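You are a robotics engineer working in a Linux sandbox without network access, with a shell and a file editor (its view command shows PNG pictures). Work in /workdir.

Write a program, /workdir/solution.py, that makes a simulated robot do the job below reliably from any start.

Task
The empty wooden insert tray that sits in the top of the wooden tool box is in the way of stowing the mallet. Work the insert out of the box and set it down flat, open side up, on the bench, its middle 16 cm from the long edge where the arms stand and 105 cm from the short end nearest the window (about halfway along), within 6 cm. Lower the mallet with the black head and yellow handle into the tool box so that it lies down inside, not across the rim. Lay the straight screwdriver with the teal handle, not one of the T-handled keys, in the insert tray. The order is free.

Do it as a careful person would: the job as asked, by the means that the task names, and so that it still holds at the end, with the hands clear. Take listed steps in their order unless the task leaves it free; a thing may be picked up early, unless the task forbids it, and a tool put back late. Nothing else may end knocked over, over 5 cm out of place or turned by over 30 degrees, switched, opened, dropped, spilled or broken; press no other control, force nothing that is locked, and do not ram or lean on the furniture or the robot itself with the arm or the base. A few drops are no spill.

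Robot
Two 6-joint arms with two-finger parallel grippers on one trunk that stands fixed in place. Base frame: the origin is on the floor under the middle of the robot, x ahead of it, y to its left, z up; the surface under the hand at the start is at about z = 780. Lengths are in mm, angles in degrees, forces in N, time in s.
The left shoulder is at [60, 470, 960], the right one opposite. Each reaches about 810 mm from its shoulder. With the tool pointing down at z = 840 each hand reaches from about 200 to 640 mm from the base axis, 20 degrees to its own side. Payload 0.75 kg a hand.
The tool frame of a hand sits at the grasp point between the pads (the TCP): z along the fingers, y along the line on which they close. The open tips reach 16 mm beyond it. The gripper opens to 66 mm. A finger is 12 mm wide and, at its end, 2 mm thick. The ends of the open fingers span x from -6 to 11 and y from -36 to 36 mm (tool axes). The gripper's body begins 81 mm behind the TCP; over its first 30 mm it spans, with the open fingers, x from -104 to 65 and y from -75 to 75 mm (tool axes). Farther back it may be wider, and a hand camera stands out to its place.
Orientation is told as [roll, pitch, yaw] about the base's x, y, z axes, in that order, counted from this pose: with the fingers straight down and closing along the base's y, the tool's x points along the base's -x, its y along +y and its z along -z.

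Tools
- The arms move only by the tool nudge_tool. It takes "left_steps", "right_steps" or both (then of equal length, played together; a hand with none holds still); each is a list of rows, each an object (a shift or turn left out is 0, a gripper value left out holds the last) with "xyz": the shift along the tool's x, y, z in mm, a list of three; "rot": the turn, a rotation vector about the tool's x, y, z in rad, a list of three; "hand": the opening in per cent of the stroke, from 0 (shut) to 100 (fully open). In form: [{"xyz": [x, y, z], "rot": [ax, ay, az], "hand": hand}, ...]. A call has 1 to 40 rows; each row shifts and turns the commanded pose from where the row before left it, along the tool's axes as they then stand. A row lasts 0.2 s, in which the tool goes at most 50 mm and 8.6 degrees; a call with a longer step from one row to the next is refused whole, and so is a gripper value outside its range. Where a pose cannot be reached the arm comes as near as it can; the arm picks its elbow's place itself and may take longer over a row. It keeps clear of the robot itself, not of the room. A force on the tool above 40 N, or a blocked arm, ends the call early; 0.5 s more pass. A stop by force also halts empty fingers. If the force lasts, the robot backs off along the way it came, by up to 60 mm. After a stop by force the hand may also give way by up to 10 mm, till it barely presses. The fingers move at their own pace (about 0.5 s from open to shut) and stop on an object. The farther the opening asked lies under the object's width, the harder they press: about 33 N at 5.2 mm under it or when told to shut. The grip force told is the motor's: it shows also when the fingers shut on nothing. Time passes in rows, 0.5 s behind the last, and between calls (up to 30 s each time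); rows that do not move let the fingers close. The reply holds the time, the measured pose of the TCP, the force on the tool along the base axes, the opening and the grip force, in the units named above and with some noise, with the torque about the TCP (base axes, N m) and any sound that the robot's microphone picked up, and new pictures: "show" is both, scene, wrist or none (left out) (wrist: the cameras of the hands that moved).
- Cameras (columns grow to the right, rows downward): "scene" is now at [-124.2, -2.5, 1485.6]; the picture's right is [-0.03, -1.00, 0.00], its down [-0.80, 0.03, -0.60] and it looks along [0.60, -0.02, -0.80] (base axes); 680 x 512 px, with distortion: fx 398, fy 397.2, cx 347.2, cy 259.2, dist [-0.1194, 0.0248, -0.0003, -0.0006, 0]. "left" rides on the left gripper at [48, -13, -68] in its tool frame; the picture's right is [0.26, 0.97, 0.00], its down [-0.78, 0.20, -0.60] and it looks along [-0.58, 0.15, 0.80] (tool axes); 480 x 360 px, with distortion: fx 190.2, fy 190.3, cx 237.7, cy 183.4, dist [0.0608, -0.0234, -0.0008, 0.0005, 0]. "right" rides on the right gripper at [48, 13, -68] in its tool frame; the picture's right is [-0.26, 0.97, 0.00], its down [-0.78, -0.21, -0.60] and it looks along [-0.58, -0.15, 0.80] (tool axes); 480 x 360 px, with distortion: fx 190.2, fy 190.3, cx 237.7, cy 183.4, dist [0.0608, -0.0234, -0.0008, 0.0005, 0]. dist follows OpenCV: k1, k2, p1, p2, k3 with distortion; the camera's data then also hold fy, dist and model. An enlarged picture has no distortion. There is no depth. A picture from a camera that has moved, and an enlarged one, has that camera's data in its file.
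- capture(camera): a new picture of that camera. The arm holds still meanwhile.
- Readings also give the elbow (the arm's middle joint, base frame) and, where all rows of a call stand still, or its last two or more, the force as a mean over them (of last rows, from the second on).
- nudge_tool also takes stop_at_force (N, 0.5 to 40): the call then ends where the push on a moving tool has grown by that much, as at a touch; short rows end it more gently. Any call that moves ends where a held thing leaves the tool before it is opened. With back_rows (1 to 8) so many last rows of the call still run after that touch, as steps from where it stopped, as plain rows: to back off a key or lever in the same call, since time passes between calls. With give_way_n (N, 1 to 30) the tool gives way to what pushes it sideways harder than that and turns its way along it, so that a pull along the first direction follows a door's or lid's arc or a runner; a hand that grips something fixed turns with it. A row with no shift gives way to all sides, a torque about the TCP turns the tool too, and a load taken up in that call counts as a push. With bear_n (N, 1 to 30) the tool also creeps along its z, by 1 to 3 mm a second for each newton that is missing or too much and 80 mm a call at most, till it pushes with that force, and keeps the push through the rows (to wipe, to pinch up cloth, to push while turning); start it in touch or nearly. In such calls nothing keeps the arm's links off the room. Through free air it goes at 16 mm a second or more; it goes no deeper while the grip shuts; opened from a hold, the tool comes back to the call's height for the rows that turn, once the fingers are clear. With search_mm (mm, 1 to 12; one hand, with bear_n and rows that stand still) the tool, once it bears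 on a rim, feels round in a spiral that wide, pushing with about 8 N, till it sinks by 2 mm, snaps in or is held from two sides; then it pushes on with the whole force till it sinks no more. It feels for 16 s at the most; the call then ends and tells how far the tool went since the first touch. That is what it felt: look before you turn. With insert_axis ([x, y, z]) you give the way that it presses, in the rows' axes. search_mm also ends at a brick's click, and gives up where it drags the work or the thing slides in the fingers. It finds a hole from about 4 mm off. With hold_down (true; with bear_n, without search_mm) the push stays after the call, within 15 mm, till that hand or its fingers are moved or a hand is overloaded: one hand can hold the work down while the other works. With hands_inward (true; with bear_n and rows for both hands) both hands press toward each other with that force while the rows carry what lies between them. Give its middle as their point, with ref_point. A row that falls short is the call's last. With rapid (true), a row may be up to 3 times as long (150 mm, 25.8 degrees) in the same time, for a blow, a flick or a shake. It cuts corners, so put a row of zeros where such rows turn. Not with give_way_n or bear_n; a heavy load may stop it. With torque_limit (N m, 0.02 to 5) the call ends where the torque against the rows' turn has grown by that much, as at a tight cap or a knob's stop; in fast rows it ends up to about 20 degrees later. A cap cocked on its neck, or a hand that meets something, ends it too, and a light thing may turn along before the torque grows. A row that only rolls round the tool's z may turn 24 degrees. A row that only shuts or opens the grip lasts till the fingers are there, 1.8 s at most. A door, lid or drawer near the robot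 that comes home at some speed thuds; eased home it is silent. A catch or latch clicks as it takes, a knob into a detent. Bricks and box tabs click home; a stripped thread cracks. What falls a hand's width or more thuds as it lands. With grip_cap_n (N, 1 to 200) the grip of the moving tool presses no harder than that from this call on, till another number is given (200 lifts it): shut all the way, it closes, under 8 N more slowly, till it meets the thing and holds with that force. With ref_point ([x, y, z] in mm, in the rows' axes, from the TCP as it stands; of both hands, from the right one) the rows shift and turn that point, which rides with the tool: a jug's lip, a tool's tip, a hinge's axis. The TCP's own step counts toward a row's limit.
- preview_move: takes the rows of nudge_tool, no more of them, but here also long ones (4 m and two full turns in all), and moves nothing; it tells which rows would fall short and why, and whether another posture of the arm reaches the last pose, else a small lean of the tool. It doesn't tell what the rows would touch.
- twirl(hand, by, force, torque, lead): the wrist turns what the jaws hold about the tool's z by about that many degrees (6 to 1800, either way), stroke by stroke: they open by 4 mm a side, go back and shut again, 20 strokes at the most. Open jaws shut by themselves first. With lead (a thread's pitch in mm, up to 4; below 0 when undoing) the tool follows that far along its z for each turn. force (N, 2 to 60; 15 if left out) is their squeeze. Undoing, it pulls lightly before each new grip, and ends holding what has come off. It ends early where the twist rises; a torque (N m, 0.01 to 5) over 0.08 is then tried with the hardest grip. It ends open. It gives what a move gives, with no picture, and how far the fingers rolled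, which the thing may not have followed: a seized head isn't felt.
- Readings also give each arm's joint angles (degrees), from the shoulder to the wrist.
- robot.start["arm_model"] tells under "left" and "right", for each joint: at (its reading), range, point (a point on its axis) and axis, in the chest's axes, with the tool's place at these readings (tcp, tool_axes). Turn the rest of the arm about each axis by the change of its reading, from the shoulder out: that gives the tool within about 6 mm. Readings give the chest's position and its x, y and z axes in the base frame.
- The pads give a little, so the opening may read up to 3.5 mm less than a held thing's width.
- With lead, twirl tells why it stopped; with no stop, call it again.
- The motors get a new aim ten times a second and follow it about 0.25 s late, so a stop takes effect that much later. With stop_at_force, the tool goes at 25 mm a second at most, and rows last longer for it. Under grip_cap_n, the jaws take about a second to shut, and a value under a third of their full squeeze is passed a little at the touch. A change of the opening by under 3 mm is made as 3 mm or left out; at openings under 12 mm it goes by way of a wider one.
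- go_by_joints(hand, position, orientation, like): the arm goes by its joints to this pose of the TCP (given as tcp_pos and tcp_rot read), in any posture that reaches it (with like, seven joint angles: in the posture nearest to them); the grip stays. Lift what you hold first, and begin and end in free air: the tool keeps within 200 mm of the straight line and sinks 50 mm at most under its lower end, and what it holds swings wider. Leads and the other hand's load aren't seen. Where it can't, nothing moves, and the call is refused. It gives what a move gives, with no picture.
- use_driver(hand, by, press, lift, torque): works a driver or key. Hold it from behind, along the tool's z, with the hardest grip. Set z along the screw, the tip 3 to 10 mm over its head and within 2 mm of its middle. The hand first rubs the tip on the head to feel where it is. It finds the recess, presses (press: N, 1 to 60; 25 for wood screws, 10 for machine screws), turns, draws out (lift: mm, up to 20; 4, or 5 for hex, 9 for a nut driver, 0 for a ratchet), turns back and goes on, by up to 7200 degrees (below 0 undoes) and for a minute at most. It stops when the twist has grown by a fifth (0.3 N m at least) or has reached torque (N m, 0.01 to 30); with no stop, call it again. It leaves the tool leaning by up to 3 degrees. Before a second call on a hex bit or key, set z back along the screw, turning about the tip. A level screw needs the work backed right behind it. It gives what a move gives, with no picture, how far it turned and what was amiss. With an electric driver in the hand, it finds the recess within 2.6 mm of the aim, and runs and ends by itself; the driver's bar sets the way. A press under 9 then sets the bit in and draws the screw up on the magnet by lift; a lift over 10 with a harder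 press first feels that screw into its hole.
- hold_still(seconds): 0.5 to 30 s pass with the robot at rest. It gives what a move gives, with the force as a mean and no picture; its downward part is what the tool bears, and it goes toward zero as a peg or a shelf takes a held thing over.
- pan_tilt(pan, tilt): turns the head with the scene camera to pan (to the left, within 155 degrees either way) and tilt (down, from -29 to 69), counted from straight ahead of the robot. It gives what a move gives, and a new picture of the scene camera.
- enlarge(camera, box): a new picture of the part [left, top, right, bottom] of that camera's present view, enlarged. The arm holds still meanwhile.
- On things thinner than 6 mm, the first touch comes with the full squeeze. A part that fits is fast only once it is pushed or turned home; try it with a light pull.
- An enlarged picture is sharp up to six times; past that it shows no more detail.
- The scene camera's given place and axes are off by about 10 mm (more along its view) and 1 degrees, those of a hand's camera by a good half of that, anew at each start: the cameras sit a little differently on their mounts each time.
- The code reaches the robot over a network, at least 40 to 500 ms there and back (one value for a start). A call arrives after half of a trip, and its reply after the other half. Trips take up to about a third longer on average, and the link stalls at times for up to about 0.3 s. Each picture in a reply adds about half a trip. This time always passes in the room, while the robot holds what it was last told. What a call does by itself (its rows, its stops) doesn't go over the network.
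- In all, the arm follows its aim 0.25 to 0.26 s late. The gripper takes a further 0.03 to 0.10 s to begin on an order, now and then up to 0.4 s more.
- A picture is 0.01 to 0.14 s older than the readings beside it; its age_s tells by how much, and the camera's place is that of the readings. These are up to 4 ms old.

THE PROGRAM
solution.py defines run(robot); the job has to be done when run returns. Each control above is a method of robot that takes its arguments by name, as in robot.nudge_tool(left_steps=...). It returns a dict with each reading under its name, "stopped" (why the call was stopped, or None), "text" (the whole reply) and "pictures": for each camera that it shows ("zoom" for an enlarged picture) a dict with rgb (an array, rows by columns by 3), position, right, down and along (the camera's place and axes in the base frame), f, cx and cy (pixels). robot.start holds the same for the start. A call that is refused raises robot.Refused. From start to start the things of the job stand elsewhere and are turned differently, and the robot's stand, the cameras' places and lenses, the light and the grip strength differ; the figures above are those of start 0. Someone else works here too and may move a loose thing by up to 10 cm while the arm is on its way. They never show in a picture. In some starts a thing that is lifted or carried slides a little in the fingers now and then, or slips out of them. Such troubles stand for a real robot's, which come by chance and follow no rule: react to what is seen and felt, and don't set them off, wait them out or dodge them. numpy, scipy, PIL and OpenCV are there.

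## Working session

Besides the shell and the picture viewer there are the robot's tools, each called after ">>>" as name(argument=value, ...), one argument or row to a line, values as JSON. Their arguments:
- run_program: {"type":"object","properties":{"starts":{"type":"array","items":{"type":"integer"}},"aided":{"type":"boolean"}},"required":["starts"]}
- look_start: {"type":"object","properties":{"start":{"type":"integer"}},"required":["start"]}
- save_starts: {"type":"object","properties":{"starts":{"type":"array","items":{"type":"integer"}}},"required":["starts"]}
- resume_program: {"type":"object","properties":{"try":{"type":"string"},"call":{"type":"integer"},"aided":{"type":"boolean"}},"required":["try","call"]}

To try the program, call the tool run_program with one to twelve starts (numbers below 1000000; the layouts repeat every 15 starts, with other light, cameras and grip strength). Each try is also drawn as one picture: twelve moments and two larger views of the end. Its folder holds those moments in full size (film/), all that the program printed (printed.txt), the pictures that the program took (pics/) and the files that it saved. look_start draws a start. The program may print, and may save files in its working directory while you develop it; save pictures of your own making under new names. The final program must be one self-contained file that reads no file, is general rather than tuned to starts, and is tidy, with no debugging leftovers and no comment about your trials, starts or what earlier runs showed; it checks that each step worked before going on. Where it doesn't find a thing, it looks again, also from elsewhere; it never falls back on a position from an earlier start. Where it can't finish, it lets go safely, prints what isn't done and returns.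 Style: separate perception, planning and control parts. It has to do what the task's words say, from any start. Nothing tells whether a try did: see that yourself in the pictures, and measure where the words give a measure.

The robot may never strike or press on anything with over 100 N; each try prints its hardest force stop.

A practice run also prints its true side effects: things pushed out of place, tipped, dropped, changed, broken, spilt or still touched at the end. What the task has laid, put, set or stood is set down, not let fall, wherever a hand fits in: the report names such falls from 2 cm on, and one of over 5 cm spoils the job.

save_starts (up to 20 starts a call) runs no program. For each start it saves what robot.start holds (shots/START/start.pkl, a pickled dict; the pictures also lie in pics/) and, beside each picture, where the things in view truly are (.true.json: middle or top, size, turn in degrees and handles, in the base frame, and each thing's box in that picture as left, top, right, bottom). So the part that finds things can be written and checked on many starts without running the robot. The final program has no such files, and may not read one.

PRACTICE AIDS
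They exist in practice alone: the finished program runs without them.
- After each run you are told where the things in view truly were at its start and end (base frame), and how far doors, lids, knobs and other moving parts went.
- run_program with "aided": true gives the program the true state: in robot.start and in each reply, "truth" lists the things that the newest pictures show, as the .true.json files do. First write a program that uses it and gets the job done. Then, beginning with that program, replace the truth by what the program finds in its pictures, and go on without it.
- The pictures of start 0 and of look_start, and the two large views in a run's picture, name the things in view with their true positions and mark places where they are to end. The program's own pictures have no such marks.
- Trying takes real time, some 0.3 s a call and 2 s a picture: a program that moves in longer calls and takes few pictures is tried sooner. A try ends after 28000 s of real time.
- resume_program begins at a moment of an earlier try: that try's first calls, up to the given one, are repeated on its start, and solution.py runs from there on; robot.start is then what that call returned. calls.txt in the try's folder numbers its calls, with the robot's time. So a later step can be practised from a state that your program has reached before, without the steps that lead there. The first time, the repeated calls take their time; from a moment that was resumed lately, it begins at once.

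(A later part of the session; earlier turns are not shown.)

View /workdir/view/tip.png

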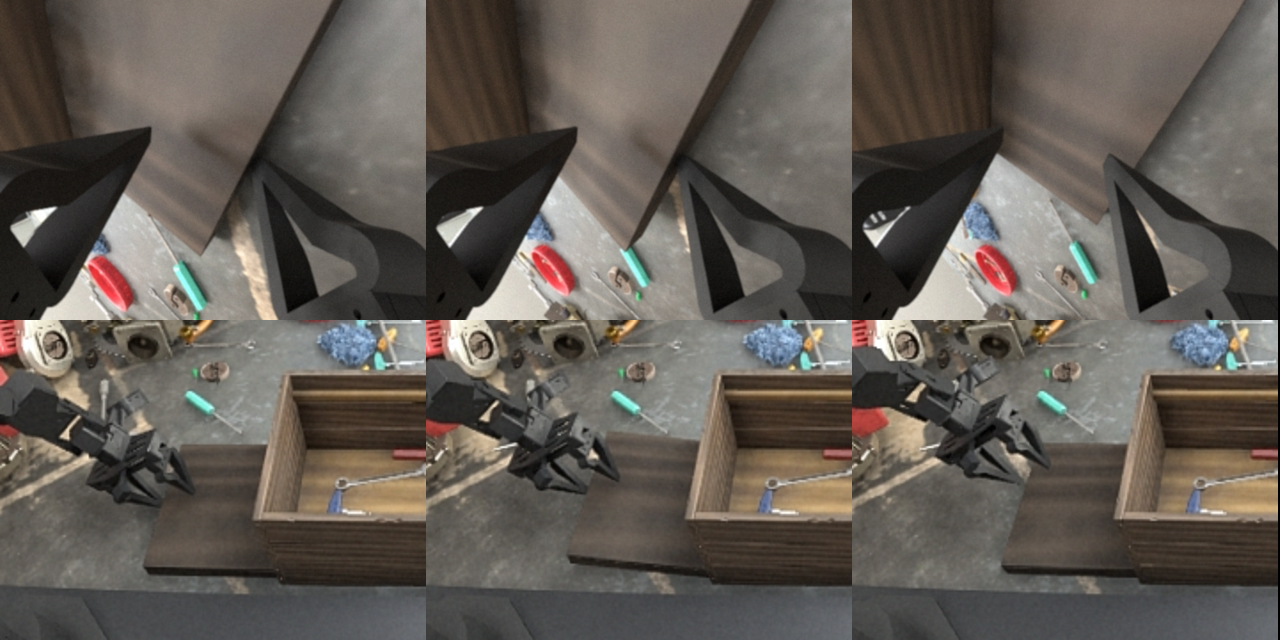

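```bash
cd /workdir && cp solution.py backup/solution_experiment_tip.py && cp -r src backup/src_flip_wip && cp backup/solution_final_a.py solution.py && md5sum solution.py && ls src backup dev | head -200 && wc -l src/*
```

```text
350ff484893c5d28e1cb429a15d96965  solution.py
backup:
solution_experiment_tip.py
solution_final_a.py
src_023
src_025pre
src_030
src_032
src_034
src_036
src_038
src_040
src_flip_wip

dev:
brief.py
build.sh
build_drop.sh
build_exp.sh
build_resume.sh
cam.py
data.py
debug.py
drop.py
e1.py
e2.py
ed.py
exp_common.py
exp_joints.py
exp_lift.py
exp_mallet.py
exp_tip.py
exp_tray.py
explore_lib.py
lib.py
mallet_views.pkl
mont.py
resume.py
sv.py
t1.py
t10.py
t11.py
t12.py
t13.py
t14.py
t15.py
t16.py
t17.py
t18.py
t19.py
t2.py
t20.py
t21.py
t22.py
t23.py
t24.py
t25.py
t26.py
t27.py
t28.py
t29.py
t3.py
t30.py
t31.py
t32.py
t33.py
t34.py
t35.py
t36.py
t37.py
t38.py
t39.py
t4.py
t40.py
t41.py
t42.py
t5.py
t50.py
t51.py
t52.py
t53.py
t54.py
t55.py
t56.py
t57.py
t58.py
t59.py
t6.py
t60.py
t61.py
t62.py
t63.py
t64.py
t7.py
t70.py
t71.py
t72.py
t73.py
t74.py
t8.py
t80.py
t9.py
t90.py
t91.py
t92.py
turned.py
unused.py
viewlog.py

src:
00_head.py
10_geometry.py
20_things.py
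25_robot_shape.py
30_camera.py
32_cases.py
34_tools.py
36_observer.py
50_kinematics.py
60_grasps.py
70_control.py
80_job.py
    19 src/00_head.py
   184 src/10_geometry.py
   150 src/20_things.py
   120 src/25_robot_shape.py
   244 src/30_camera.py
   188 src/32_cases.py
   228 src/34_tools.py
   247 src/36_observer.py
   168 src/50_kinematics.py
   419 src/60_grasps.py
   151 src/70_control.py
   437 src/80_job.py
  2555 total
```

```bash
cd /workdir && cat dev/build.sh && diff -r backup/src_040 src | head -500
```

```text
cd /workdir; if [ "$1" = final ]; then cat src/*.py > solution.py; else cat src/*.py dev/debug.py > solution.py; fi; python -c "import solution"
diff -r backup/src_040/20_things.py src/20_things.py
72a73,77
> def overturned(tray):
>     """The tray the other way up, with the outline that it has at that pose."""
>     return tray @ Pose(TRAY_HEIGHT * UP, turn([1, 0, 0], 180))
> 
> 
126c131,135
<         return "tray" in self.poses and self.holds("box", self.poses["tray"].p, BOX_WALL)
---
>         return "tray" in self.poses and self.holds("box", self.poses["tray"].apply(TRAY_HEIGHT / 2 * UP), BOX_WALL)
> 
>     @property
>     def tray_bottom_up(self):
>         return "tray" in self.poses and self.poses["tray"].tilt > 170
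diff -r backup/src_040/32_cases.py src/32_cases.py
132,134c132,134
<         trial = leans + np.outer(rng.normal(0, step, count), np.eye(3)[index % 2])
<         heights = let_down(trial)[0]
<         leans, lowest = np.where((heights < lowest)[:, None], trial, leans), np.minimum(heights, lowest)
---
>         rocked = leans + np.outer(rng.normal(0, step, count), np.eye(3)[index % 2])
>         heights = let_down(rocked)[0]
>         leans, lowest = np.where((heights < lowest)[:, None], rocked, leans), np.minimum(heights, lowest)
diff -r backup/src_040/36_observer.py src/36_observer.py
79c79
<         trials = []
---
>         fits = []
82,83c82,83
<             trials.append((self.calibrate_head(reply, (15, 15, 2)), self.head_error, self.scene.poses))
<         score, self.head_error, self.scene.poses = max(trials, key=lambda trial: trial[0])
---
>             fits.append((self.calibrate_head(reply, (15, 15, 2)), self.head_error, self.scene.poses))
>         score, self.head_error, self.scene.poses = max(fits, key=lambda found: found[0])
127c127,130
<             yield fit([guess for guess in tray_guesses(views, others) if not self.scene.holds("box", guess.p, 90)])
---
>             guesses = [guess for guess in tray_guesses(views, others) if not self.scene.holds("box", guess.p, 90)]
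>             yield fit(guesses)
>             if "tray" in self.scene.fallen:
>                 yield fit([overturned(guess) for guess in guesses] + [known] * self.scene.tray_bottom_up)
diff -r backup/src_040/60_grasps.py src/60_grasps.py
10a11
> PUSH_RUN_UP, PUSH_HEIGHT, PUSH_PRESS = 16.0, 12.0, 8.0
113a115,145
> def backstop(scene):
>     """Of an overturned tray: the foot of the box's wall beside it, with x toward it; its far side's middle; and its depth."""
>     box, tray = scene.poses["box"], scene.poses["tray"]
>     side = max(range(4), key=lambda side: box.local(tray.p) @ direction(90 * side) - BOX_HALF[side % 2])
>     wall = box @ Pose(direction(90 * side) * BOX_HALF[side % 2], turn(UP, 90 * side))
>     local = wall.inverse() @ overturned(tray)
>     skew, depth = wrap(local.yaw, 90), 2 * TRAY_HALF[round(local.yaw / 90) % 2]
>     return wall, Pose(local.p + direction(skew) * depth / 2, turn(UP, skew)), depth
> 
> 
> def tray_pushes(scene):
>     """One finger on the bench, with its pad toward the far side of an overturned tray, and the other over that tray."""
>     wall, far, _ = backstop(scene)
>     for side, lean in itertools.product((1, -1), (32, 38)):
>         tool = leaning_tool(np.zeros(3), wall.yaw + 90 * side, 0, -side * lean)
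>         tool = tool.shifted(wall.apply(far.p + (PUSH_RUN_UP, 0, 0)) - tool.apply((PAD_MIDDLE, side * STROKE / 2, TIP)))
>         yield Pick(tool, tool.inverse() @ scene.poses["tray"], STROKE, 70.0, 0.002 * lean)
> 
> 
> def tray_tipping(scene):
>     """That pad's motions which push an overturned tray against the box and, if it lies close, tip it up on edge there."""
>     wall, far, depth = backstop(scene)
>     start, across = far.p + (PUSH_RUN_UP, 0, 0), np.clip(far.p[1], -60, 60)
>     way = [start + PUSH_HEIGHT * UP, (depth, across, PUSH_HEIGHT)]
>     if np.linalg.norm(far.p[:2] - (depth, across)) < 25 and abs(far.yaw) < 6:
>         for cos, sin, _ in map(direction, range(0, 91, 10)):
>             radius = depth - PUSH_PRESS * (1 + 0.5 * sin)
>             way.append((radius * cos + (TRAY_HEIGHT - PUSH_HEIGHT) * sin, across, radius * sin + PUSH_HEIGHT * cos))
>     return [Pose(wall.R @ (point - start)) for point in way]
> 
> 
243a276
> TIP_TRAY_UP = Errand("tray", tray_pushes, tray_tipping)
diff -r backup/src_040/80_job.py src/80_job.py
186c186,187
<     def grasp(self, arm, name, pick):
---
>     def reach_in(self, arm, pick):
>         """Brings the open fingers to a grip's pose; tells whether they got there."""
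189,192c190,197
<         if arm.feel(pick.tool) < 10:
<             if pick.firm:
<                 arm.touch_down()
<                 arm.model.correct(self.link.reply, arm.tool.shifted((pick.tool.p[2] - arm.tool.p[2]) * UP))
---
>         arrived = arm.feel(pick.tool) < 10
>         if arrived and pick.firm:
>             arm.touch_down()
>             arm.model.correct(self.link.reply, arm.tool.shifted((pick.tool.p[2] - arm.tool.p[2]) * UP))
>         return arrived
> 
>     def grasp(self, arm, name, pick):
>         if self.reach_in(arm, pick):
325a331,350
>     def tip_tray_up(self):
>         """Stands an overturned tray on edge against the box, where its walls can be gripped; tells whether there was a plan."""
>         choice = self.slides["tray"] < MAX_SLIDES + 4 and self.choose(TIP_TRAY_UP)
>         if not choice:
>             return False
>         arm = choice[0]
>         self.approach(arm, TIP_TRAY_UP, choice[1])
>         pick, _ = self.planners[arm.side].best_pick(TIP_TRAY_UP, near=arm.tool)
>         self.slides["tray"] += 1
>         if pick and self.reach_in(arm, pick):
>             raised, pushed, *arc = (motion @ pick.tool for motion in TIP_TRAY_UP.motions(self.scene))
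>             arm.move([raised], Arm.FEELING, within=3.0)
>             if arm.feel(pushed) < 12 and arc:
>                 arm.steer(arc, Arm.FEELING)
>                 wall, far, depth = backstop(self.scene)
>                 middle = Pose((TRAY_HEIGHT / 2, far.p[1], depth / 2), turn([0, 1, 0], -90) @ far.R.T)
>                 self.scene.move("tray", wall @ middle @ Pose(R=wall.R.T @ self.scene.poses["tray"].R) @ Pose(-TRAY_HEIGHT / 2 * UP))
>         arm.move([backed(arm.tool, 60.0)])
>         return True
> 
339a365,366
>         if scene.tray_bottom_up:
>             return self.tip_tray_up()
```

```bash
cd /workdir && cp backup/src_040/*.py src/ && cp backup/src_flip_wip/32_cases.py src/ && sed -i 's/        trials = \[\]/        fits = []/; s/trials.append((self.calibrate_head/fits.append((self.calibrate_head/; s/max(trials, key=lambda trial: trial\[0\])/max(fits, key=lambda found: found[0])/' src/36_observer.py && cat src/*.py | md5sum && cat src/80_job.py
```

```text
350ff484893c5d28e1cb429a15d96965  -
# ----------------------------------------------------------------------------
# The job
# ----------------------------------------------------------------------------

HEAD_VIEWS = ((0, 50), (-25, 50), (25, 50))
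GRIP_WIDTHS = {"tray": (2.5, 11.0), "mallet": (9.0, 29.0), "screwdriver": (11.0, 22.0)}
ZOOM_RADII = {"mallet": 210.0, "screwdriver": 135.0}
MAY_REST_HIGH = {"tray": 12.0, "mallet": 30.0, "screwdriver": 20.0}
FAIR_PRICE = 0.45
EASED_LIFT = 4.0
MAX_ROUNDS, MAX_SETBACKS, MAX_SLIDES, MAX_VIEWS, MAX_DOUBTS = 30, 6, 4, 6, 2


@dataclass
class Load:
    """What a hand holds, and its pose in the tool frame."""
    name: str
    held: Pose


class Slipped(Setback):
    """A held thing has left the fingers."""


class Job:
    def __init__(self, robot):
        self.link, self.scene = Link(robot), Scene()
        self.start = robot.start
        models = {side: ArmModel(robot.start, side) for side in SIDES}
        self.observer = Observer(models, self.scene)
        self.planners = {side: Planner(model, self.scene) for side, model in models.items()}
        self.arms = {side: Arm(self.link, model) for side, model in models.items()}
        self.last_seen = {}
        self.setbacks = dict.fromkeys(SHAPES, 0)
        self.slides = dict.fromkeys(SHAPES, 0)

    # Looking

    def head_view(self, pan, tilt):
        return self.observer.view(self.link.call("pan_tilt", pan=pan, tilt=tilt), "scene")

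    def enlarge(self, view, point, radius):
        """An enlarged view of what lies around a point in the head's latest view."""
        half = view.size / 2 / np.clip(view.size[1] * view.pose.local(point)[2] / (2 * radius * view.focal[1]), 1, 5)
        middle = np.clip(view.project(point), half, view.size - half)
        reply = self.link.call("enlarge", camera="scene", box=np.r_[middle - half, middle + half].round().astype(int).tolist())
        return self.observer.enlarged(view, reply["pictures"]["zoom"])

    def glance(self, arm, held=()):
        """Views from the head and from an arm's hand, with the box's pose and that hand's error checked by them."""
        reply = arm.pause(show="both")
        head = self.observer.view(reply, "scene")
        if self.observer.locate("box", [head], held):
            self.observer.calibrate_hand(arm.side, reply, held=held)
        return [head, self.observer.view(reply, arm.side)]

    def look_at(self, arm, name):
        """Finds a thing near a hand. A tool is placed by that hand's camera alone, whose errors the hand shares."""
        views = self.glance(arm)
        if name == "tray":
            return self.observer.locate(name, views)
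        return self.observer.locate_by_hand(name, arm.side, self.link.reply)

    def survey(self):
        """Calibrates the cameras and finds the bench and the box."""
        for side, arm in self.arms.items():
            arm.move([self.parking(arm)], Arm.BRISK)
            replies = []
            for opening in (STROKE / 2, STROKE):
                arm.set_jaws(opening)
                replies.append(arm.pause(show="wrist"))
            self.observer.calibrate_mount(side, replies)
        looks = (self.link.call("pan_tilt", pan=pan, tilt=tilt) for pan, tilt in HEAD_VIEWS)
        if not any(self.observer.calibrate(reply, self.start) for reply in looks):
            raise Setback("the tool box is nowhere to be seen")
        views = [self.observer.view(self.link.reply, "scene")]
        for pan in (-35, 35):
            views.append(self.head_view(pan, 44))
            self.scene.bench = find_bench(views, self.scene.poses["box"], self.scene.blocks())
            if self.scene.bench:
                return
        raise Setback("the bench's edges are nowhere to be seen")

    def find_from_head(self, name, view):
        """Looks for a thing in the head's latest view, and for a tool in enlarged parts of it, the likeliest first."""
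        if name not in ZOOM_RADII:
            return self.observer.locate(name, [view])
        points = self.observer.suspects(name, view)[:4]
        if name in self.scene.poses:
            known = (self.scene.poses[name] @ FINDERS[name].middle).p
            if not view.shows(known[None], self.scene.blocks(name))[0]:
                return True
            points = [known] + [point for point in points if np.linalg.norm(point - known) > 30]
        return any(self.observer.locate(name, [self.enlarge(view, point, ZOOM_RADII[name])]) for point in points)

    def search(self, name, head):
        """Looks for a thing with the hands' cameras, first where it was last and where the head's view does not reach."""
        chances = Chances(self.scene, name, head, [arm.model.shoulder for arm in self.arms.values()])
        if name in self.last_seen:
            chances.hint(self.last_seen[name], 55.0, 200.0)
        view = head
        for _ in range(MAX_VIEWS):
            for rank, point in enumerate(self.observer.suspects(name, view)[:2] if name in FINDERS else []):
                chances.hint(point, 35.0, 80.0 / (1 + rank))
            options = [(*planner.viewpoint(self.observer.view(self.start, side), chances.points, chances.weights), side)
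                       for side, planner in self.planners.items()]
            tool, _, side = max(options, key=lambda option: option[1])
            if tool is None:
                break
            arm = self.arms[side]
            self.park(but=arm)
            arm.set_jaws(STROKE)
            self.travel(arm, tool)
            if self.look_at(arm, name):
                return True
            view = self.observer.view(self.link.reply, side)
            chances.rule_out(view)
        return False

    def forget(self, name):
        if name in self.scene.poses:
            self.last_seen[name] = self.scene.poses.pop(name).p

    def take_stock(self, doubted=()):
        """Brings all poses up to date, with the arms out of the way; doubted things are looked for from near."""
        self.park()
        view = self.head_view(*HEAD_VIEWS[0])
        missing = [name for name in SHAPES if name in doubted or not self.find_from_head(name, view)]
        for name in missing:
            if name == "box" or (name == "mallet" and self.scene.lies_in("mallet", "box") and name not in doubted):
                continue
            if name in self.scene.poses:
                self.last_seen[name] = self.scene.poses[name].p
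            if not self.search(name, view):
                self.forget(name)

    # Moving

    @staticmethod
    def parking(arm):
        return leaning_tool(arm.model.shoulder + (240, 50 * np.sign(arm.model.shoulder[1]), 190), 180)

    def park(self, but=None):
        for arm in self.arms.values():
            if arm is not but and arm.tool.gap(self.parking(arm))[0] > 50:
                self.travel(arm, self.parking(arm))

    def travel(self, arm, goal, load=None, within=None):
        route = self.planners[arm.side].route(arm.tool, goal, arm.opening, *((load.name, load.held) if load else ()))
        if route is None:
            raise Setback(f"the {arm.side} arm has no clear way")
        arm.move(route[1:], Arm.CAREFUL if load else Arm.BRISK, within)

    # Taking

    def choose(self, errand, most=np.inf):
        """The arm and the grip that serve best, or None if none does for that price."""
        options = [(*planner.best_pick(errand), side) for side, planner in self.planners.items()]
        pick, price, side = min(options, key=lambda option: option[1])
        return (self.arms[side], pick) if price < most else None

    def approach(self, arm, errand, pick, most=np.inf):
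        """Brings the hand before a thing and follows it until it is seen to lie where the grip expects it."""
        name = errand.name
        self.park(but=arm)
        arm.set_jaws(STROKE)
        for _ in range(4):
            self.travel(arm, pick.ready, within=8.0)
            before = self.scene.poses[name]
            if not self.look_at(arm, name):
                self.forget(name)
                raise Setback(f"the {name} is not where it was")
            distance, angle = before.gap(self.scene.poses[name])
            if distance < 20 and angle < 8:
                return replace(pick, tool=self.scene.poses[name] @ before.inverse() @ pick.tool)
            pick, price = self.planners[arm.side].best_pick(errand, near=arm.tool)
            if price >= most:
                break
        raise Setback(f"the {name} has moved")

    @staticmethod
    def grips(arm, name):
        least, most = GRIP_WIDTHS[name]
        return least < arm.opening < most

    def grasp(self, arm, name, pick):
        arm.set_jaws(pick.opening)
        arm.move([backed(pick.tool, 36.0)], within=3.5)
        if arm.feel(pick.tool) < 10:
            if pick.firm:
                arm.touch_down()
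                arm.model.correct(self.link.reply, arm.tool.shifted((pick.tool.p[2] - arm.tool.p[2]) * UP))
            arm.set_jaws(0)
            if self.grips(arm, name) or pick.thin:
                return Load(name, pick.held)
            arm.set_jaws(pick.opening)
        arm.move([pick.ready])
        raise Setback(f"the fingers missed the {name}")

    # Carrying and setting down

    def check_grip(self, arm, load):
        self.scene.move(load.name, arm.tool @ load.held)
        if not self.grips(arm, load.name):
            raise Slipped(f"the {load.name} has slipped out")

    def check_hold(self, arm, load):
        """Looks at how the hand holds its load and at where that is to go."""
        self.check_grip(arm, load)
        blocks = placed(SHAPES[load.name], arm.tool @ load.held)
        views = self.glance(arm, [block.grown(4) for block in blocks])
        self.check_grip(arm, load)
        if load.name == "tray":
            load.held = self.observer.held_tray(views, arm.tool, load.held)
            return
        if load.name == "screwdriver":
            self.observer.locate("tray", views, blocks)
        middle = (arm.tool @ load.held @ FINDERS[load.name].middle).p
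        views[0] = self.enlarge(views[0], middle, ZOOM_RADII[load.name])
        load.held, tool = self.observer.held_tool(load.name, views, arm.tool, load.held)
        if load.name == "mallet":
            arm.model.correct(self.link.reply, tool)

    def release(self, arm, name, away):
        arm.set_jaws(GRIP_WIDTHS[name][1] + 16)
        arm.move([away])

    def set_down(self, arm, load, place):
        """Lowers a load from above its place and lets go if it has come to rest there; tells whether it has."""
        above, rest = place.above @ load.held.inverse(), place.rest @ load.held.inverse()
        arm.move([above], within=4.0)
        close = rest.toward(above, 45.0 / rest.gap(above)[0])
        clear = close.gap(above)[0] < 30 or arm.feel(close) < 20
        if clear and close.gap(above)[0] > 30:
            arm.move([close], within=5.0)
        rests = clear and arm.feel(rest, 7.0) < MAY_REST_HIGH[load.name]
        self.check_grip(arm, load)
        if rests:
            self.scene.move(load.name, place.rest)
            self.scene.fallen.pop(load.name, None)
            self.release(arm, load.name, above)
        else:
            arm.move([above])
        return rests

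    def loosened(self, load, taken):
        """Whether the mallet has swung or slid in the fingers so far that it is better taken anew."""
        distance, angle = load.held.inverse().gap(taken.inverse())
        return load.name == "mallet" and self.setbacks["mallet"] < 2 and (distance > 14 or angle > 14)

    def deliver(self, arm, errand, load, way):
        """Lifts a load along the way, carries it over one of its places and sets it down there."""
        taken, lifted = load.held, False
        for _ in range(6):
            try:
                if not lifted:
                    arm.move(way, within=14.0)
                self.check_hold(arm, load)
                if not lifted and self.loosened(load, taken):
                    break
                lifted = True
                place, _ = self.planners[arm.side].best_place(errand, load.held, arm.tool, per_mm=0.001)
                if place is None:
                    break
                above = place.above @ load.held.inverse()
                distance, angle = arm.tool.gap(above)
                if distance > 25 or angle > 12:
                    self.travel(arm, above, load, within=14.0)
                elif self.set_down(arm, load, place):
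                    return
            except Slipped:
                raise
            except Setback as setback:
                self.check_grip(arm, load)
                print(f"Going on with the {load.name}: {setback}.")
        raise Setback(f"the {load.name} could not be carried to its place in this grip")

    def put_back(self, arm, load, lifted):
        """Frees a hand that could not deliver its load: sets that down under where it was lifted to, or else where it is."""
        with contextlib.suppress(Setback):
            if self.grips(arm, load.name) and arm.tool.gap(lifted)[0] > 25:
                self.travel(arm, lifted, load, within=8.0)
        if self.grips(arm, load.name):
            arm.feel(arm.tool.shifted((BENCH_Z + 10 - arm.tool.p[2]) * UP))
        self.scene.fallen[load.name] = arm.tool @ load.held
        self.forget(load.name)
        rise = BENCH_Z + BOX_HEIGHT + 50 - arm.tool.p[2] if self.scene.holds("box", arm.tool.p, 40) else 60.0
        self.release(arm, load.name, arm.tool.shifted(max(rise, 0) * UP))

    def transfer(self, errand, most=np.inf):
        """Takes a thing to one of its places; tells whether there was a plan for that."""
        choice = self.choose(errand, most)
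        if choice is None:
            return False
        arm = choice[0]
        pick = self.approach(arm, errand, choice[1], most + 0.15)
        way = [motion @ pick.tool for motion in errand.motions(self.scene)]
        load = self.grasp(arm, errand.name, pick)
        try:
            self.deliver(arm, errand, load, way)
        except Setback:
            self.put_back(arm, load, way[-1])
            raise
        self.look_at(arm, errand.name)
        return True

    def slide(self, errand):
        """Draws a thing over what it rests on; tells whether there was a need and a plan for that."""
        name = errand.name
        worthwhile = self.slides[name] < MAX_SLIDES and np.linalg.norm(errand.motions(self.scene)[-1].p) > 20
        choice = worthwhile and self.choose(errand)
        if not choice:
            return False
        arm = choice[0]
        pick = self.approach(arm, errand, choice[1])
        self.grasp(arm, name, pick)
        self.slides[name] += 1
        start = arm.tool
        if name != "tray":
            arm.steer([start.shifted(EASED_LIFT * UP)], Arm.FEELING)
        arm.feel(errand.motions(self.scene)[-1] @ start.shifted(2 * UP))
        self.scene.move(name, self.scene.poses[name].shifted((arm.tool.p - start.p) * [1, 1, 0]))
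        self.release(arm, name, backed(arm.tool, pick.distance))
        return True

    # Deciding

    def undone(self):
        """What is still to do, by the thing that it concerns and in the order in which to do it."""
        scene = self.scene
        checks = (("tray", scene.tray_placed, "the insert tray is not in its place on the bench"),
                  ("mallet", scene.lies_in("mallet", "box"), "the mallet does not lie in the tool box"),
                  ("screwdriver", scene.lies_in("screwdriver", "tray"), "the screwdriver does not lie in the tray"))
        return {name: f"the {name} fell into its place and has not been set down there" if done else fault
                for name, done, fault in checks if not done or name in scene.fallen}

    def move_tray(self):
        """A tray that has fallen under the ledges cannot be lifted past them. A laden one is drawn rather than lifted."""
        scene = self.scene
        if scene.tray_at_box:
            if scene.poses["tray"].p[2] < BENCH_Z + LEDGE_TOP - 40:
                return False
            if scene.tray_seated and self.slide(SLIDE_TRAY):
                return True
        elif scene.contents("tray") and "tray" not in scene.fallen and self.slide(DRAW_TRAY_BACK):
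            return True
        return self.transfer(PLACE_TRAY)

    def move_mallet(self):
        """Where no grip serves well for both lifting and stowing, the mallet is first drawn nearer; sooner after a setback."""
        if "tray" not in self.scene.poses or self.scene.tray_at_box:
            return False
        head = self.scene.poses["mallet"].p
        on_bench = not self.scene.holds("box", head) and head[2] < BENCH_Z + 2 * HEAD_HALF
        if on_bench and np.linalg.norm(mallet_slide(self.scene)) > 25:
            if self.transfer(STOW_MALLET, FAIR_PRICE / (1 + self.setbacks["mallet"])) or self.slide(DRAW_MALLET):
                return True
        return self.transfer(STOW_MALLET)

    def move_screwdriver(self):
        """Where the screwdriver cannot be taken, the tray is drawn away from it, or it is drawn to a better spot."""
        if "tray" not in self.scene.poses or self.scene.poses["tray"].tilt > 5:
            return False
        if self.transfer(LAY_DRIVER):
            return True
        if self.scene.tray_at_box or self.scene.holds("tray", self.scene.poses["screwdriver"].p):
            return False
        if crowding(self.scene.poses["screwdriver"], placed(TRAY_BLOCKS, self.scene.poses["tray"])) > 15:
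            if self.slide(DRAW_TRAY_ASIDE):
                self.take_stock()
                return "screwdriver" not in self.scene.poses or self.move_screwdriver()
        return self.slide(DRAW_DRIVER)

    def attend_to(self, name):
        """Tries the next step for a thing; tells whether there was one to try."""
        if name not in self.scene.poses or self.setbacks[name] >= MAX_SETBACKS:
            return False
        try:
            return {"tray": self.move_tray, "mallet": self.move_mallet, "screwdriver": self.move_screwdriver}[name]()
        except Setback as setback:
            print(f"Trying again: {setback}.")
            self.setbacks[name] += 1
            return True

    def work(self):
        """Does the job step by step, looking anew after each; returns what is left undone."""
        doubted, doubts = (), 0
        for _ in range(MAX_ROUNDS):
            try:
                if self.scene.bench is None:
                    self.survey()
                self.take_stock(doubted)
                left = tuple(self.undone())
                doubted = () if any(self.attend_to(name) for name in left) else left
                doubts += bool(doubted)
                if not left or doubts > MAX_DOUBTS:
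                    break
            except Setback as setback:
                print(f"Trying again: {setback}.")
        with contextlib.suppress(Setback):
            self.park()
        if self.scene.bench is None:
            return ["the bench or the tool box was not found, so nothing was moved"]
        return list(self.undone().values())


def run(robot):
    left = Job(robot).work()
    print("Not done: " + "; ".join(left) + "." if left else "Done.")
```

```bash
cd /workdir && cat src/00_head.py src/20_things.py src/36_observer.py
```

```text
"""Clears the insert tray out of the tool box, stows the mallet in the box and lays the screwdriver in the tray.

The file goes from models of the things and the robot over perception, planning and control to the job itself.
Lengths are in mm and angles in degrees; poses are in the base frame unless told otherwise.
"""

import contextlib
import copy
import itertools
from collections.abc import Callable
from dataclasses import dataclass, replace
from functools import cached_property

import cv2
import numpy as np
from scipy.sparse.csgraph import dijkstra
from scipy.spatial.transform import Rotation


# ----------------------------------------------------------------------------
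# What the things look like (mm, each in its own frame)
# ----------------------------------------------------------------------------

# Bench: origin at the corner of its top from which the task measures, x across it, y along it.
BENCH_Z = 780.0
BENCH_SIZE, BENCH_SLAB = (1200.0, 2100.0), 42.0
BENCH_BLOCKS = [Block((0, 0, -BENCH_SLAB), (*BENCH_SIZE, 0))]
BENCH_BLOCK = Block((-2000, -2000, BENCH_Z - 100), (2000, 2000, BENCH_Z))  # all of its level, in the base frame
BENCH_SIDES = [((x, 0, z), (x, BENCH_SIZE[1], z)) for x, z in ((0, 0), (0, -BENCH_SLAB), (BENCH_SIZE[0], 0))]
BENCH_ENDS = [((0, y, 0), (BENCH_SIZE[0], y, 0)) for y in (0, BENCH_SIZE[1])]
GOAL_FROM_EDGE, GOAL_FROM_END, GOAL_TOLERANCE = 160.0, 1050.0, 60.0

BOX_HALF, BOX_HEIGHT, BOX_WALL, BOX_FLOOR = (125.0, 200.0), 178.0, 11.0, 10.0
BOX_INNER = (BOX_HALF[0] - BOX_WALL, BOX_HALF[1] - BOX_WALL)
LEDGE_TOP, LEDGE_SIZE = 148.0, 10.0
BOX_BLOCKS = open_case(*BOX_HALF, BOX_HEIGHT, BOX_WALL, BOX_FLOOR) + [
    Block((s * BOX_INNER[0], -BOX_INNER[1], LEDGE_TOP - LEDGE_SIZE), (s * (BOX_INNER[0] - LEDGE_SIZE), BOX_INNER[1], LEDGE_TOP))
    for s in (-1, 1)]
BOX_INSIDE_EDGES = outline(*BOX_INNER, BOX_FLOOR) + [
    ((s * x, -BOX_INNER[1], z), (s * x, BOX_INNER[1], z)) for s in (-1, 1)
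    for x, z in ((BOX_INNER[0], LEDGE_TOP), (BOX_INNER[0] - LEDGE_SIZE, LEDGE_TOP - LEDGE_SIZE))]
BOX_EDGES = (outline(*BOX_HALF, BOX_HEIGHT) + outline(*BOX_INNER, BOX_HEIGHT) + outline(*BOX_HALF, 0.0)
             + uprights(*BOX_HALF, 0.0, BOX_HEIGHT) + BOX_INSIDE_EDGES)

TRAY_HALF, TRAY_HEIGHT, TRAY_WALL = (112.0, 98.0), 28.0, 6.0
TRAY_INNER = (TRAY_HALF[0] - TRAY_WALL, TRAY_HALF[1] - TRAY_WALL)
TRAY_BLOCKS = open_case(*TRAY_HALF, TRAY_HEIGHT, TRAY_WALL, TRAY_WALL)
TRAY_CORNERS = np.reshape(uprights(*TRAY_HALF, 0.0, TRAY_HEIGHT), (-1, 3))
TRAY_EDGES = (outline(*TRAY_HALF, TRAY_HEIGHT) + outline(*TRAY_INNER, TRAY_HEIGHT)
              + outline(*TRAY_INNER, TRAY_WALL) + outline(*TRAY_HALF, 0.0) + uprights(*TRAY_HALF, 0.0, TRAY_HEIGHT))

# Mallet: origin in the middle of the head, x along the handle. Handle parts are (from, to, radius).
HEAD_RADIUS, HEAD_HALF = 29.0, 50.0
SHAFT, GRIP, CAP = (29.0, 184.0, 11.5), (184.0, 265.0, 15.5), (265.0, 290.0, 13.5)
MALLET_DROOP, SHAFT_OVAL = 3.0, 0.88
HEAD_PROFILE = [(-HEAD_HALF, 24), (-47, 27), (-31, 28.1), (-15, 28.8), (0, HEAD_RADIUS)]
MALLET_PARTS = [Turned(HEAD_PROFILE + [(-x, r) for x, r in HEAD_PROFILE[-2::-1]], Pose(R=turn(UP, 90)))] + [
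    Turned(profile, oval=SHAFT_OVAL) for profile in (
        [(28, SHAFT[2]), (169, SHAFT[2])], [(169, 12.3), (SHAFT[1], 12.3)], [(GRIP[0], GRIP[2]), (GRIP[1], GRIP[2])],
        [(CAP[0], CAP[2]), (CAP[1] - 6, CAP[2]), (CAP[1], 8.5)])]
MALLET_BLOCKS = [Block((-HEAD_RADIUS, -HEAD_HALF, -12), (HEAD_RADIUS, HEAD_HALF, 12), Pose(R=turn([0, 1, 0], a)))
                 for a in (0, 45, 90, 135)] + [Block((a, -r, -r), (b, r, r)) for a, b, r in (SHAFT, GRIP, CAP)]
MALLET_BALLS = np.array([(0, y, 0, HEAD_RADIUS) for y in (HEAD_RADIUS - HEAD_HALF, 0, HEAD_HALF - HEAD_RADIUS)]
                        + [(x, 0, 0, r) for a, b, r in (SHAFT, GRIP, CAP) for x in np.arange(b - r, a, -14)])

# Screwdriver: origin in the middle of the handle, x toward the tip.
HANDLE, BLADE = (-36.0, 36.0, 9.0), (36.0, 120.0, 2.1)
DRIVER_PARTS = [Turned([(HANDLE[0], 6.5), (-32, 8.8), (32, 8.8), (HANDLE[1], 6.5)]), Turned([(x, BLADE[2]) for x in BLADE[:2]])]
DRIVER_BLOCKS = [Block((a, -r, -r), (b, r, r)) for a, b, r in (HANDLE, BLADE)]


def lying_mallet(x, y, yaw, floor=BENCH_Z, roll=0.0):
    """The mallet on a floor; rolled by 90 degrees its head stands on end."""
    upright = abs(np.sin(np.radians(roll)))
    return Pose((x, y, floor + HEAD_RADIUS + upright * (HEAD_HALF - HEAD_RADIUS)),
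                turn(UP, yaw) @ turn([0, 1, 0], MALLET_DROOP * (1 + upright)) @ turn([1, 0, 0], roll))


def mallet_roll(mallet):
    return float(np.degrees(np.arctan2(*mallet.R[2, 1:])))


def aslant(mallet):
    """Whether the mallet lies other than flat, with its head on its side, on the bench or on the box's floor."""
    return mallet.tilt > 15 or mallet.p[2] > BENCH_Z + HEAD_RADIUS + 40


def lying_driver(x, y, yaw, floor=BENCH_Z):
    return Pose.flat(x, y, floor + HANDLE[2], yaw)


SHAPES = {"box": BOX_BLOCKS, "tray": TRAY_BLOCKS, "mallet": MALLET_BLOCKS, "screwdriver": DRIVER_BLOCKS}
TOOL_ENDS = {"mallet": [(0, -HEAD_HALF, 0), (0, HEAD_HALF, 0), (-HEAD_RADIUS, 0, 0), (CAP[1], 0, 0)],
             "screwdriver": [(HANDLE[0], 0, 0), (BLADE[1], 0, 0)]}


class Scene:
    """Where the things are, as far as known, and where those left a hand that were not set down in their place."""

    def __init__(self):
        self.poses, self.fallen = {}, {}
        self.bench = None

    def contents(self, name):
        """The things that go along when that one is moved."""
        if name == "box":
            return [other for other, pose in self.poses.items() if other != name and self.holds(name, pose.p)]
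        return ["screwdriver"] if name == "tray" and self.lies_in("screwdriver", name) else []

    def move(self, name, pose):
        for other in self.contents(name):
            self.poses[other] = pose @ self.poses[name].inverse() @ self.poses[other]
        self.poses[name] = pose

    def others(self, name):
        """The poses of all but that thing and what would be carried in it."""
        carried = [name] + (self.contents(name) if name == "tray" else [])
        return {other: pose for other, pose in self.poses.items() if other not in carried}

    def blocks(self, left_out=None):
        return [block for name, pose in self.others(left_out).items() for block in placed(SHAPES[name], pose)]

    def holds(self, case, points, slack=0.0):
        """Whether all the points lie over the inside of the box or the tray."""
        inner = np.array(BOX_INNER if case == "box" else TRAY_INNER)
        return case in self.poses and bool((np.abs(self.poses[case].local(points)[..., :2]) < inner + slack).all())

    def floor_under(self, point):
        """The height of the topmost floor at a place."""
        if self.holds("tray", point):
            return self.poses["tray"].p[2] + TRAY_WALL
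        return BENCH_Z + BOX_FLOOR * self.holds("box", point)

    def lies_in(self, name, case):
        """Whether a tool lies wholly inside the box or the tray, below its rim."""
        if name not in self.poses or case not in self.poses:
            return False
        ends = self.poses[name].apply(TOOL_ENDS[name])
        heights = self.poses[case].local(ends)[:, 2]
        rim, slack = (BOX_HEIGHT - HEAD_RADIUS, 35.0) if case == "box" else (TRAY_HEIGHT, 4.0)
        return self.holds(case, ends, slack) and 0 < heights.min() and heights.max() < rim

    @property
    def tray_at_box(self):
        return "tray" in self.poses and self.holds("box", self.poses["tray"].p, BOX_WALL)

    @property
    def tray_seated(self):
        return self.tray_at_box and self.poses["tray"].tilt < 3 and abs(self.poses["tray"].p[2] - BENCH_Z - LEDGE_TOP) < 10

    @property
    def tray_placed(self):
        distance = self.poses["tray"].gap(Pose(self.tray_goal))[0] if "tray" in self.poses else np.inf
        return distance < 0.7 * GOAL_TOLERANCE and self.poses["tray"].tilt < 3

    @property
    def tray_goal(self):
        return self.bench.apply((GOAL_FROM_EDGE, GOAL_FROM_END, 0.0))


# ----------------------------------------------------------------------------
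# Perception: keeping the scene and the cameras' errors up to date
# ----------------------------------------------------------------------------

HEAD_ERROR = (10, 10, 20, 1, 1, 1)
MOUNT_ERROR = (4, 4, 4, 0.5, 0.5, 0.5)
HAND_ERROR, HAND_DRIFT = (8, 8, 8, 3, 3, 3), (3, 3, 3, 1.5, 1.5, 1.5)
LYING_DRIFT = (6, 6, 0, 0, 0, 2)
FAINT_PAINT, CLEAR_MALLET, SURE_MALLET, CLEAR_DRIVER = 0.22, 0.48, 0.65, 0.59
TELLING_SCALE = 0.55  # pixels per mm


class Observer:
    """Turns the robot's replies into views, and views into the poses of the things."""

    def __init__(self, models, scene):
        self.models, self.scene = models, scene
        self.head_error = Pose()

    def view(self, reply, camera):
        screens = list(STAND_BLOCKS)
        for side, model in self.models.items():
            screens += model.fingers(reply) + (model.links(reply) if side != camera else [])
        picture = reply["pictures"][camera]
        if camera == "scene":
            return View(picture, told_pose(picture) @ self.head_error, screens)
        return View(picture, self.models[camera].tool(reply) @ self.models[camera].camera, screens)

    def enlarged(self, view, picture):
        """The view of an enlarged part of a view of the head's camera."""
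        told = view.pose @ self.head_error.inverse()
        return View(picture, view.pose @ told.inverse() @ told_pose(picture), placed(view.screens, view.pose))

    def landmarks(self, view, held=()):
        """The edges of the box and the tray that show in a view."""
        blocks = self.scene.blocks() + list(held)
        return np.concatenate([visible_pieces(view, self.scene.poses[name].apply(pieces), Pose(), blocks)
                               for name, pieces in (("box", BOX.pieces), ("tray", TRAY.pieces)) if name in self.scene.poses])

    def calibrate_mount(self, side, replies):
        """Finds where a hand's camera sits by its pictures of the fingers."""
        model = self.models[side]
        outlines = [edge_pieces(finger_edges(side, model.opening(reply)), 8) for reply in replies]
        measures = [(self.view(reply, side), lambda x, p=pieces: model.camera.led(Pose.small(x)).local(p))
                    for reply, pieces in zip(replies, outlines)]
        x, score, _ = fit_edges(measures, MOUNT_ERROR, 300)
        if score > GOOD_FIT:
            model.camera = model.camera.led(Pose.small(x))

    def calibrate_hand(self, side, reply, sigma=HAND_DRIFT, held=()):
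        """Finds where a hand truly is by what its camera sees of the box and the tray; tells whether it could."""
        model, view = self.models[side], self.view(reply, side)
        tool, pieces = model.tool(reply), self.landmarks(view, held)
        if len(pieces) < 12:
            return False
        x, score, _ = fit_edges([(view, lambda x: (tool @ Pose.small(x) @ model.camera).local(pieces))], sigma, 400)
        if score > GOOD_FIT:
            model.correct(reply, tool @ Pose.small(x))
        return score > GOOD_FIT

    def calibrate_head(self, reply, box_sigma):
        """Fits the error of the head's camera along with the box's pose; returns how well the edges fit."""
        view, box = self.view(reply, "scene"), self.scene.poses["box"]
        pieces = box.local(self.landmarks(view))
        if len(pieces) < 30:
            return 0.0

        def moved(x):
            return box @ Pose.flat(x[6], x[7], 0, x[8])

        x, score, _ = fit_edges([(view, lambda x: (view.pose @ Pose.small(x)).local(moved(x).apply(pieces)))],
                                (*HEAD_ERROR, *box_sigma), 400)
        self.head_error = self.head_error @ Pose.small(x)
        self.scene.move("box", moved(x))
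        return score

    def calibrate(self, reply, start):
        """Finds the box in a reply's head picture, and by it the errors of that camera and of the hands."""
        fits = []
        for guess in box_guesses([self.view(reply, "scene")]):
            self.head_error, self.scene.poses = Pose(), {"box": guess}
            fits.append((self.calibrate_head(reply, (15, 15, 2)), self.head_error, self.scene.poses))
        score, self.head_error, self.scene.poses = max(fits, key=lambda found: found[0])
        if score < 0.45:
            self.head_error, self.scene.poses = Pose(), {}
            return False
        self.locate_tray([self.view(reply, "scene")])
        self.calibrate_head(reply, (5, 5, 0.5))
        offsets = [self.models[side].tool(start).p - read_pose(start, side).p
                   for side in SIDES if self.calibrate_hand(side, start, HAND_ERROR)]
        if offsets:
            shift = np.sum(offsets, axis=0) / (len(offsets) + 0.2) * [1, 1, 0]
            self.scene.move("box", self.scene.poses["box"].shifted(-shift))
            self.calibrate_head(reply, (0.1, 0.1, 0.5))
            for model in self.models.values():
                model.offset = np.zeros(3)
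                self.calibrate_hand(model.side, start, HAND_DRIFT)
        return True

    def locate(self, name, views, held=()):
        """Brings a thing's pose up to date; tells whether it was seen. Held blocks may hide parts of it."""
        method = {"box": self.locate_box, "tray": self.locate_tray, "mallet": self.locate_mallet,
                  "screwdriver": self.locate_screwdriver}[name]
        return method(views, list(held))

    def locate_box(self, views, held=()):
        def fit(guess, sigma):
            self.scene.move("box", guess)
            return fit_shape(views, BOX, self.scene.blocks("box") + list(held), guess, sigma)

        known = self.scene.poses["box"]
        box = best_fit([fit(known, LYING_DRIFT)], 0.62) or best_fit(
            [fit(guess, (12, 12, 0, 0, 0, 2)) for guess in [known] + box_guesses(views)], 0.5)
        self.scene.move("box", box or known)
        return box is not None

    def locate_tray(self, views, held=()):
        box, others = self.scene.poses["box"], self.scene.blocks("tray") + list(held)
        known = self.scene.poses.get("tray")

        def fit(guesses, sigma=LYING_DRIFT, least=GOOD_FIT):
            return best_fit([fit_shape(views, TRAY, others, guess, sigma) for guess in guesses if guess], least)

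        def level_poses():
            yield fit([known]) if known and known.tilt < 0.5 and not self.scene.tray_at_box else None
            yield fit([find_seated_tray(views, box)], (1, 3, 0, 0, 0, 0.4), 0.45)
            yield fit([guess for guess in tray_guesses(views, others) if not self.scene.holds("box", guess.p, 90)])

        if "tray" in self.scene.fallen:
            tray = find_fallen_tray(views, box, others, self.scene.fallen["tray"], list(filter(None, level_poses())), known)
        else:
            tray = next(filter(None, level_poses()), None)
        if tray:
            self.scene.poses["tray"] = tray
        return tray is not None

    def sights(self, name, views, held=()):
        blocks = [block.grown(1.5) for block in self.scene.blocks(name) + list(held)]
        return [(view, view.sight(blocks)) for view in views]

    def candidates(self, name, sights):
        """Different poses that a tool may have by its paint, each on the floor under it, the likeliest first."""
        finder, found = FINDERS[name], []
        rough = [self.scene.poses[name]] if name in self.scene.poses else []
        for floor in [BENCH_Z] + ([self.scene.poses["tray"].p[2] + TRAY_WALL] if self.scene.tray_seated else []):
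            rough += [pose for pose, _ in finder.search(sights, floor)]
        fits = [finder.refit(sights, pose, self.scene.floor_under((pose @ finder.middle).p), 4.0) for pose in rough]
        for pose, score in sorted(fits, key=lambda fit: -fit[1]):
            if score > FAINT_PAINT and all(sum(pose.gap(other)) > 25 for other in found):
                found.append(pose)
        return found

    def suspects(self, name, view):
        """The middles of the handles of what might be a tool in a view."""
        sights = self.sights(name, [view])
        poses = self.candidates(name, sights)
        if name == "mallet" and name in self.scene.fallen:
            poses = fallen_mallet_guesses(*sights[0], self.scene.blocks(name) + GROUND)[:1] + poses
        return [(pose @ FINDERS[name].middle).p for pose in poses]

    def fit_mallet(self, views, held, sigma, pivot=None):
        """The mallet's pose, or None if it doesn't show. A flat one is free by sigma about the pivot, or else its middle."""
        sights, others = self.sights("mallet", views, held), self.scene.blocks("mallet") + list(held)

        def confirm(guess):
            return MALLET_FINDER.confirm(sights, others, guess, sigma, Pose(pivot or (guess @ MALLET_FINDER.middle).p))

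        guesses = ([self.scene.poses["mallet"]] if "mallet" in self.scene.poses else []) + self.candidates("mallet", sights)[:3]
        if "mallet" in self.scene.fallen:
            mallet = find_fallen_mallet(sights, others, guesses)
            if mallet is None or aslant(mallet):
                return mallet
            guesses = [lying_mallet(*mallet.p[:2], mallet.yaw, self.scene.floor_under(mallet.p))]
        rough = best_fit([confirm(guess) for guess in guesses], 0.3)
        least = SURE_MALLET if self.scene.lies_in("mallet", "box") else CLEAR_MALLET
        return rough and best_fit([confirm(rough @ Pose((along, 0, 0))) for along in (0, -12, 12)], least)

    def locate_mallet(self, views, held=()):
        mallet = self.fit_mallet(views, held, LYING_DRIFT)
        if mallet:
            self.scene.poses["mallet"] = mallet
        return mallet is not None

    def locate_by_hand(self, name, side, reply):
        """Finds a tool with a hand's camera alone. What keeps the mallet from lying flat on the bench is that hand's error."""
        view, tool = self.view(reply, side), self.models[side].tool(reply)
        if name != "mallet":
            return self.locate(name, [view])
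        mallet = self.fit_mallet([view], (), HAND_ERROR, tuple(tool.p))
        if mallet and not self.scene.holds("box", mallet.p, BOX_WALL) and not (name in self.scene.fallen and aslant(mallet)):
            level = lying_mallet(0, 0, mallet.yaw)
            motion = Pose(tool.p, level.R @ mallet.R.T) @ Pose(-tool.p)
            motion = motion.shifted(UP * (level.p[2] - motion.apply(mallet.p)[2]))
            distance, angle = tool.gap(motion @ tool)
            if distance > 25 or angle > 12:
                return False
            self.models[side].correct(reply, motion @ tool)
            mallet = motion @ mallet
        if mallet:
            self.scene.poses["mallet"] = mallet
        return mallet is not None

    def locate_screwdriver(self, views, held=()):
        """Tells the screwdriver from the keys by its handle's outline, seen from near, and by the blade in line with it."""
        sights, others = self.sights("screwdriver", views, held), self.scene.blocks("screwdriver") + list(held)
        known = self.scene.poses.get("screwdriver")
        driver = best_fit([weigh_screwdriver(sights, others, handle, known) for handle in self.candidates("screwdriver", sights)
                           if max(view.scale(handle.p) for view in views) > TELLING_SCALE], CLEAR_DRIVER)
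        if driver:
            self.scene.poses["screwdriver"] = driver
        return driver is not None

    def held_tray(self, views, tool, held):
        """Where the held tray is in the tool frame, starting from where it is thought to be."""
        fit = fit_shape(views, TRAY, self.scene.blocks("tray"), tool @ held, (6, 4, 6, 3, 4, 1.5), starts=300)
        return tool.inverse() @ (best_fit([fit], 0.45) or tool @ held)

    def held_tool(self, name, views, tool, held):
        """Where a held tool is in the tool frame, and the hand's true pose, by views from the head and from that hand.

        A tool can slide between the pads and swing about the line on which they close. The hand's camera
        tells how it may lie; the head's camera decides between these, and shows the hand's error.
        """
        finder, others, before = FINDERS[name], self.scene.blocks(name), tool @ held
        pinch = Pose(before.apply(held.inverse().p * [1, 0, 0]), tool.R)
        sights, shaft = self.sights(name, views[:1]), Pose(tool.p, before.R)

        def surprise(start, end):
            distance, angle = pinch.gap(end @ start.inverse() @ pinch)
            return 0.006 * distance + 0.004 * angle

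        fits = [fit_shape(views[1:], finder.shape, others, before, (2, 1, 2, 2, 1.5, 1.5), pinch)]
        for swing, slide in itertools.product(range(-30, 31, 10), (0, -12, 12)):
            guess = pinch @ Pose(R=turn([0, 1, 0], swing)) @ pinch.inverse() @ before @ Pose((slide, 0, 0))
            fits.append(fit_shape(views[1:], finder.shape, others, guess, (5, 0.7, 3, 2, 3, 1), pinch, 100))
        fits = [(pose, score - surprise(before, pose)) for pose, score in fits if score] + [(before, 0.45)]
        options = []
        for pose, score in fits[:1] + sorted(fits, key=lambda fit: -fit[1]):
            if len(options) < 4 and all(sum(pose.gap(option[1])) > 8 for option in options):
                seen, clarity = finder.confirm(sights, others, pose, (5, 5, 5, 0, 2, 3), shaft)
                clarity = clarity - surprise(pose, seen)
                options.append((score + max(clarity, 0.3) + 0.1 * (not options), pose, seen if clarity > 0.5 else pose))
        _, pose, seen = max(options, key=lambda option: option[0])
        return tool.inverse() @ pose, seen @ pose.inverse() @ tool
```

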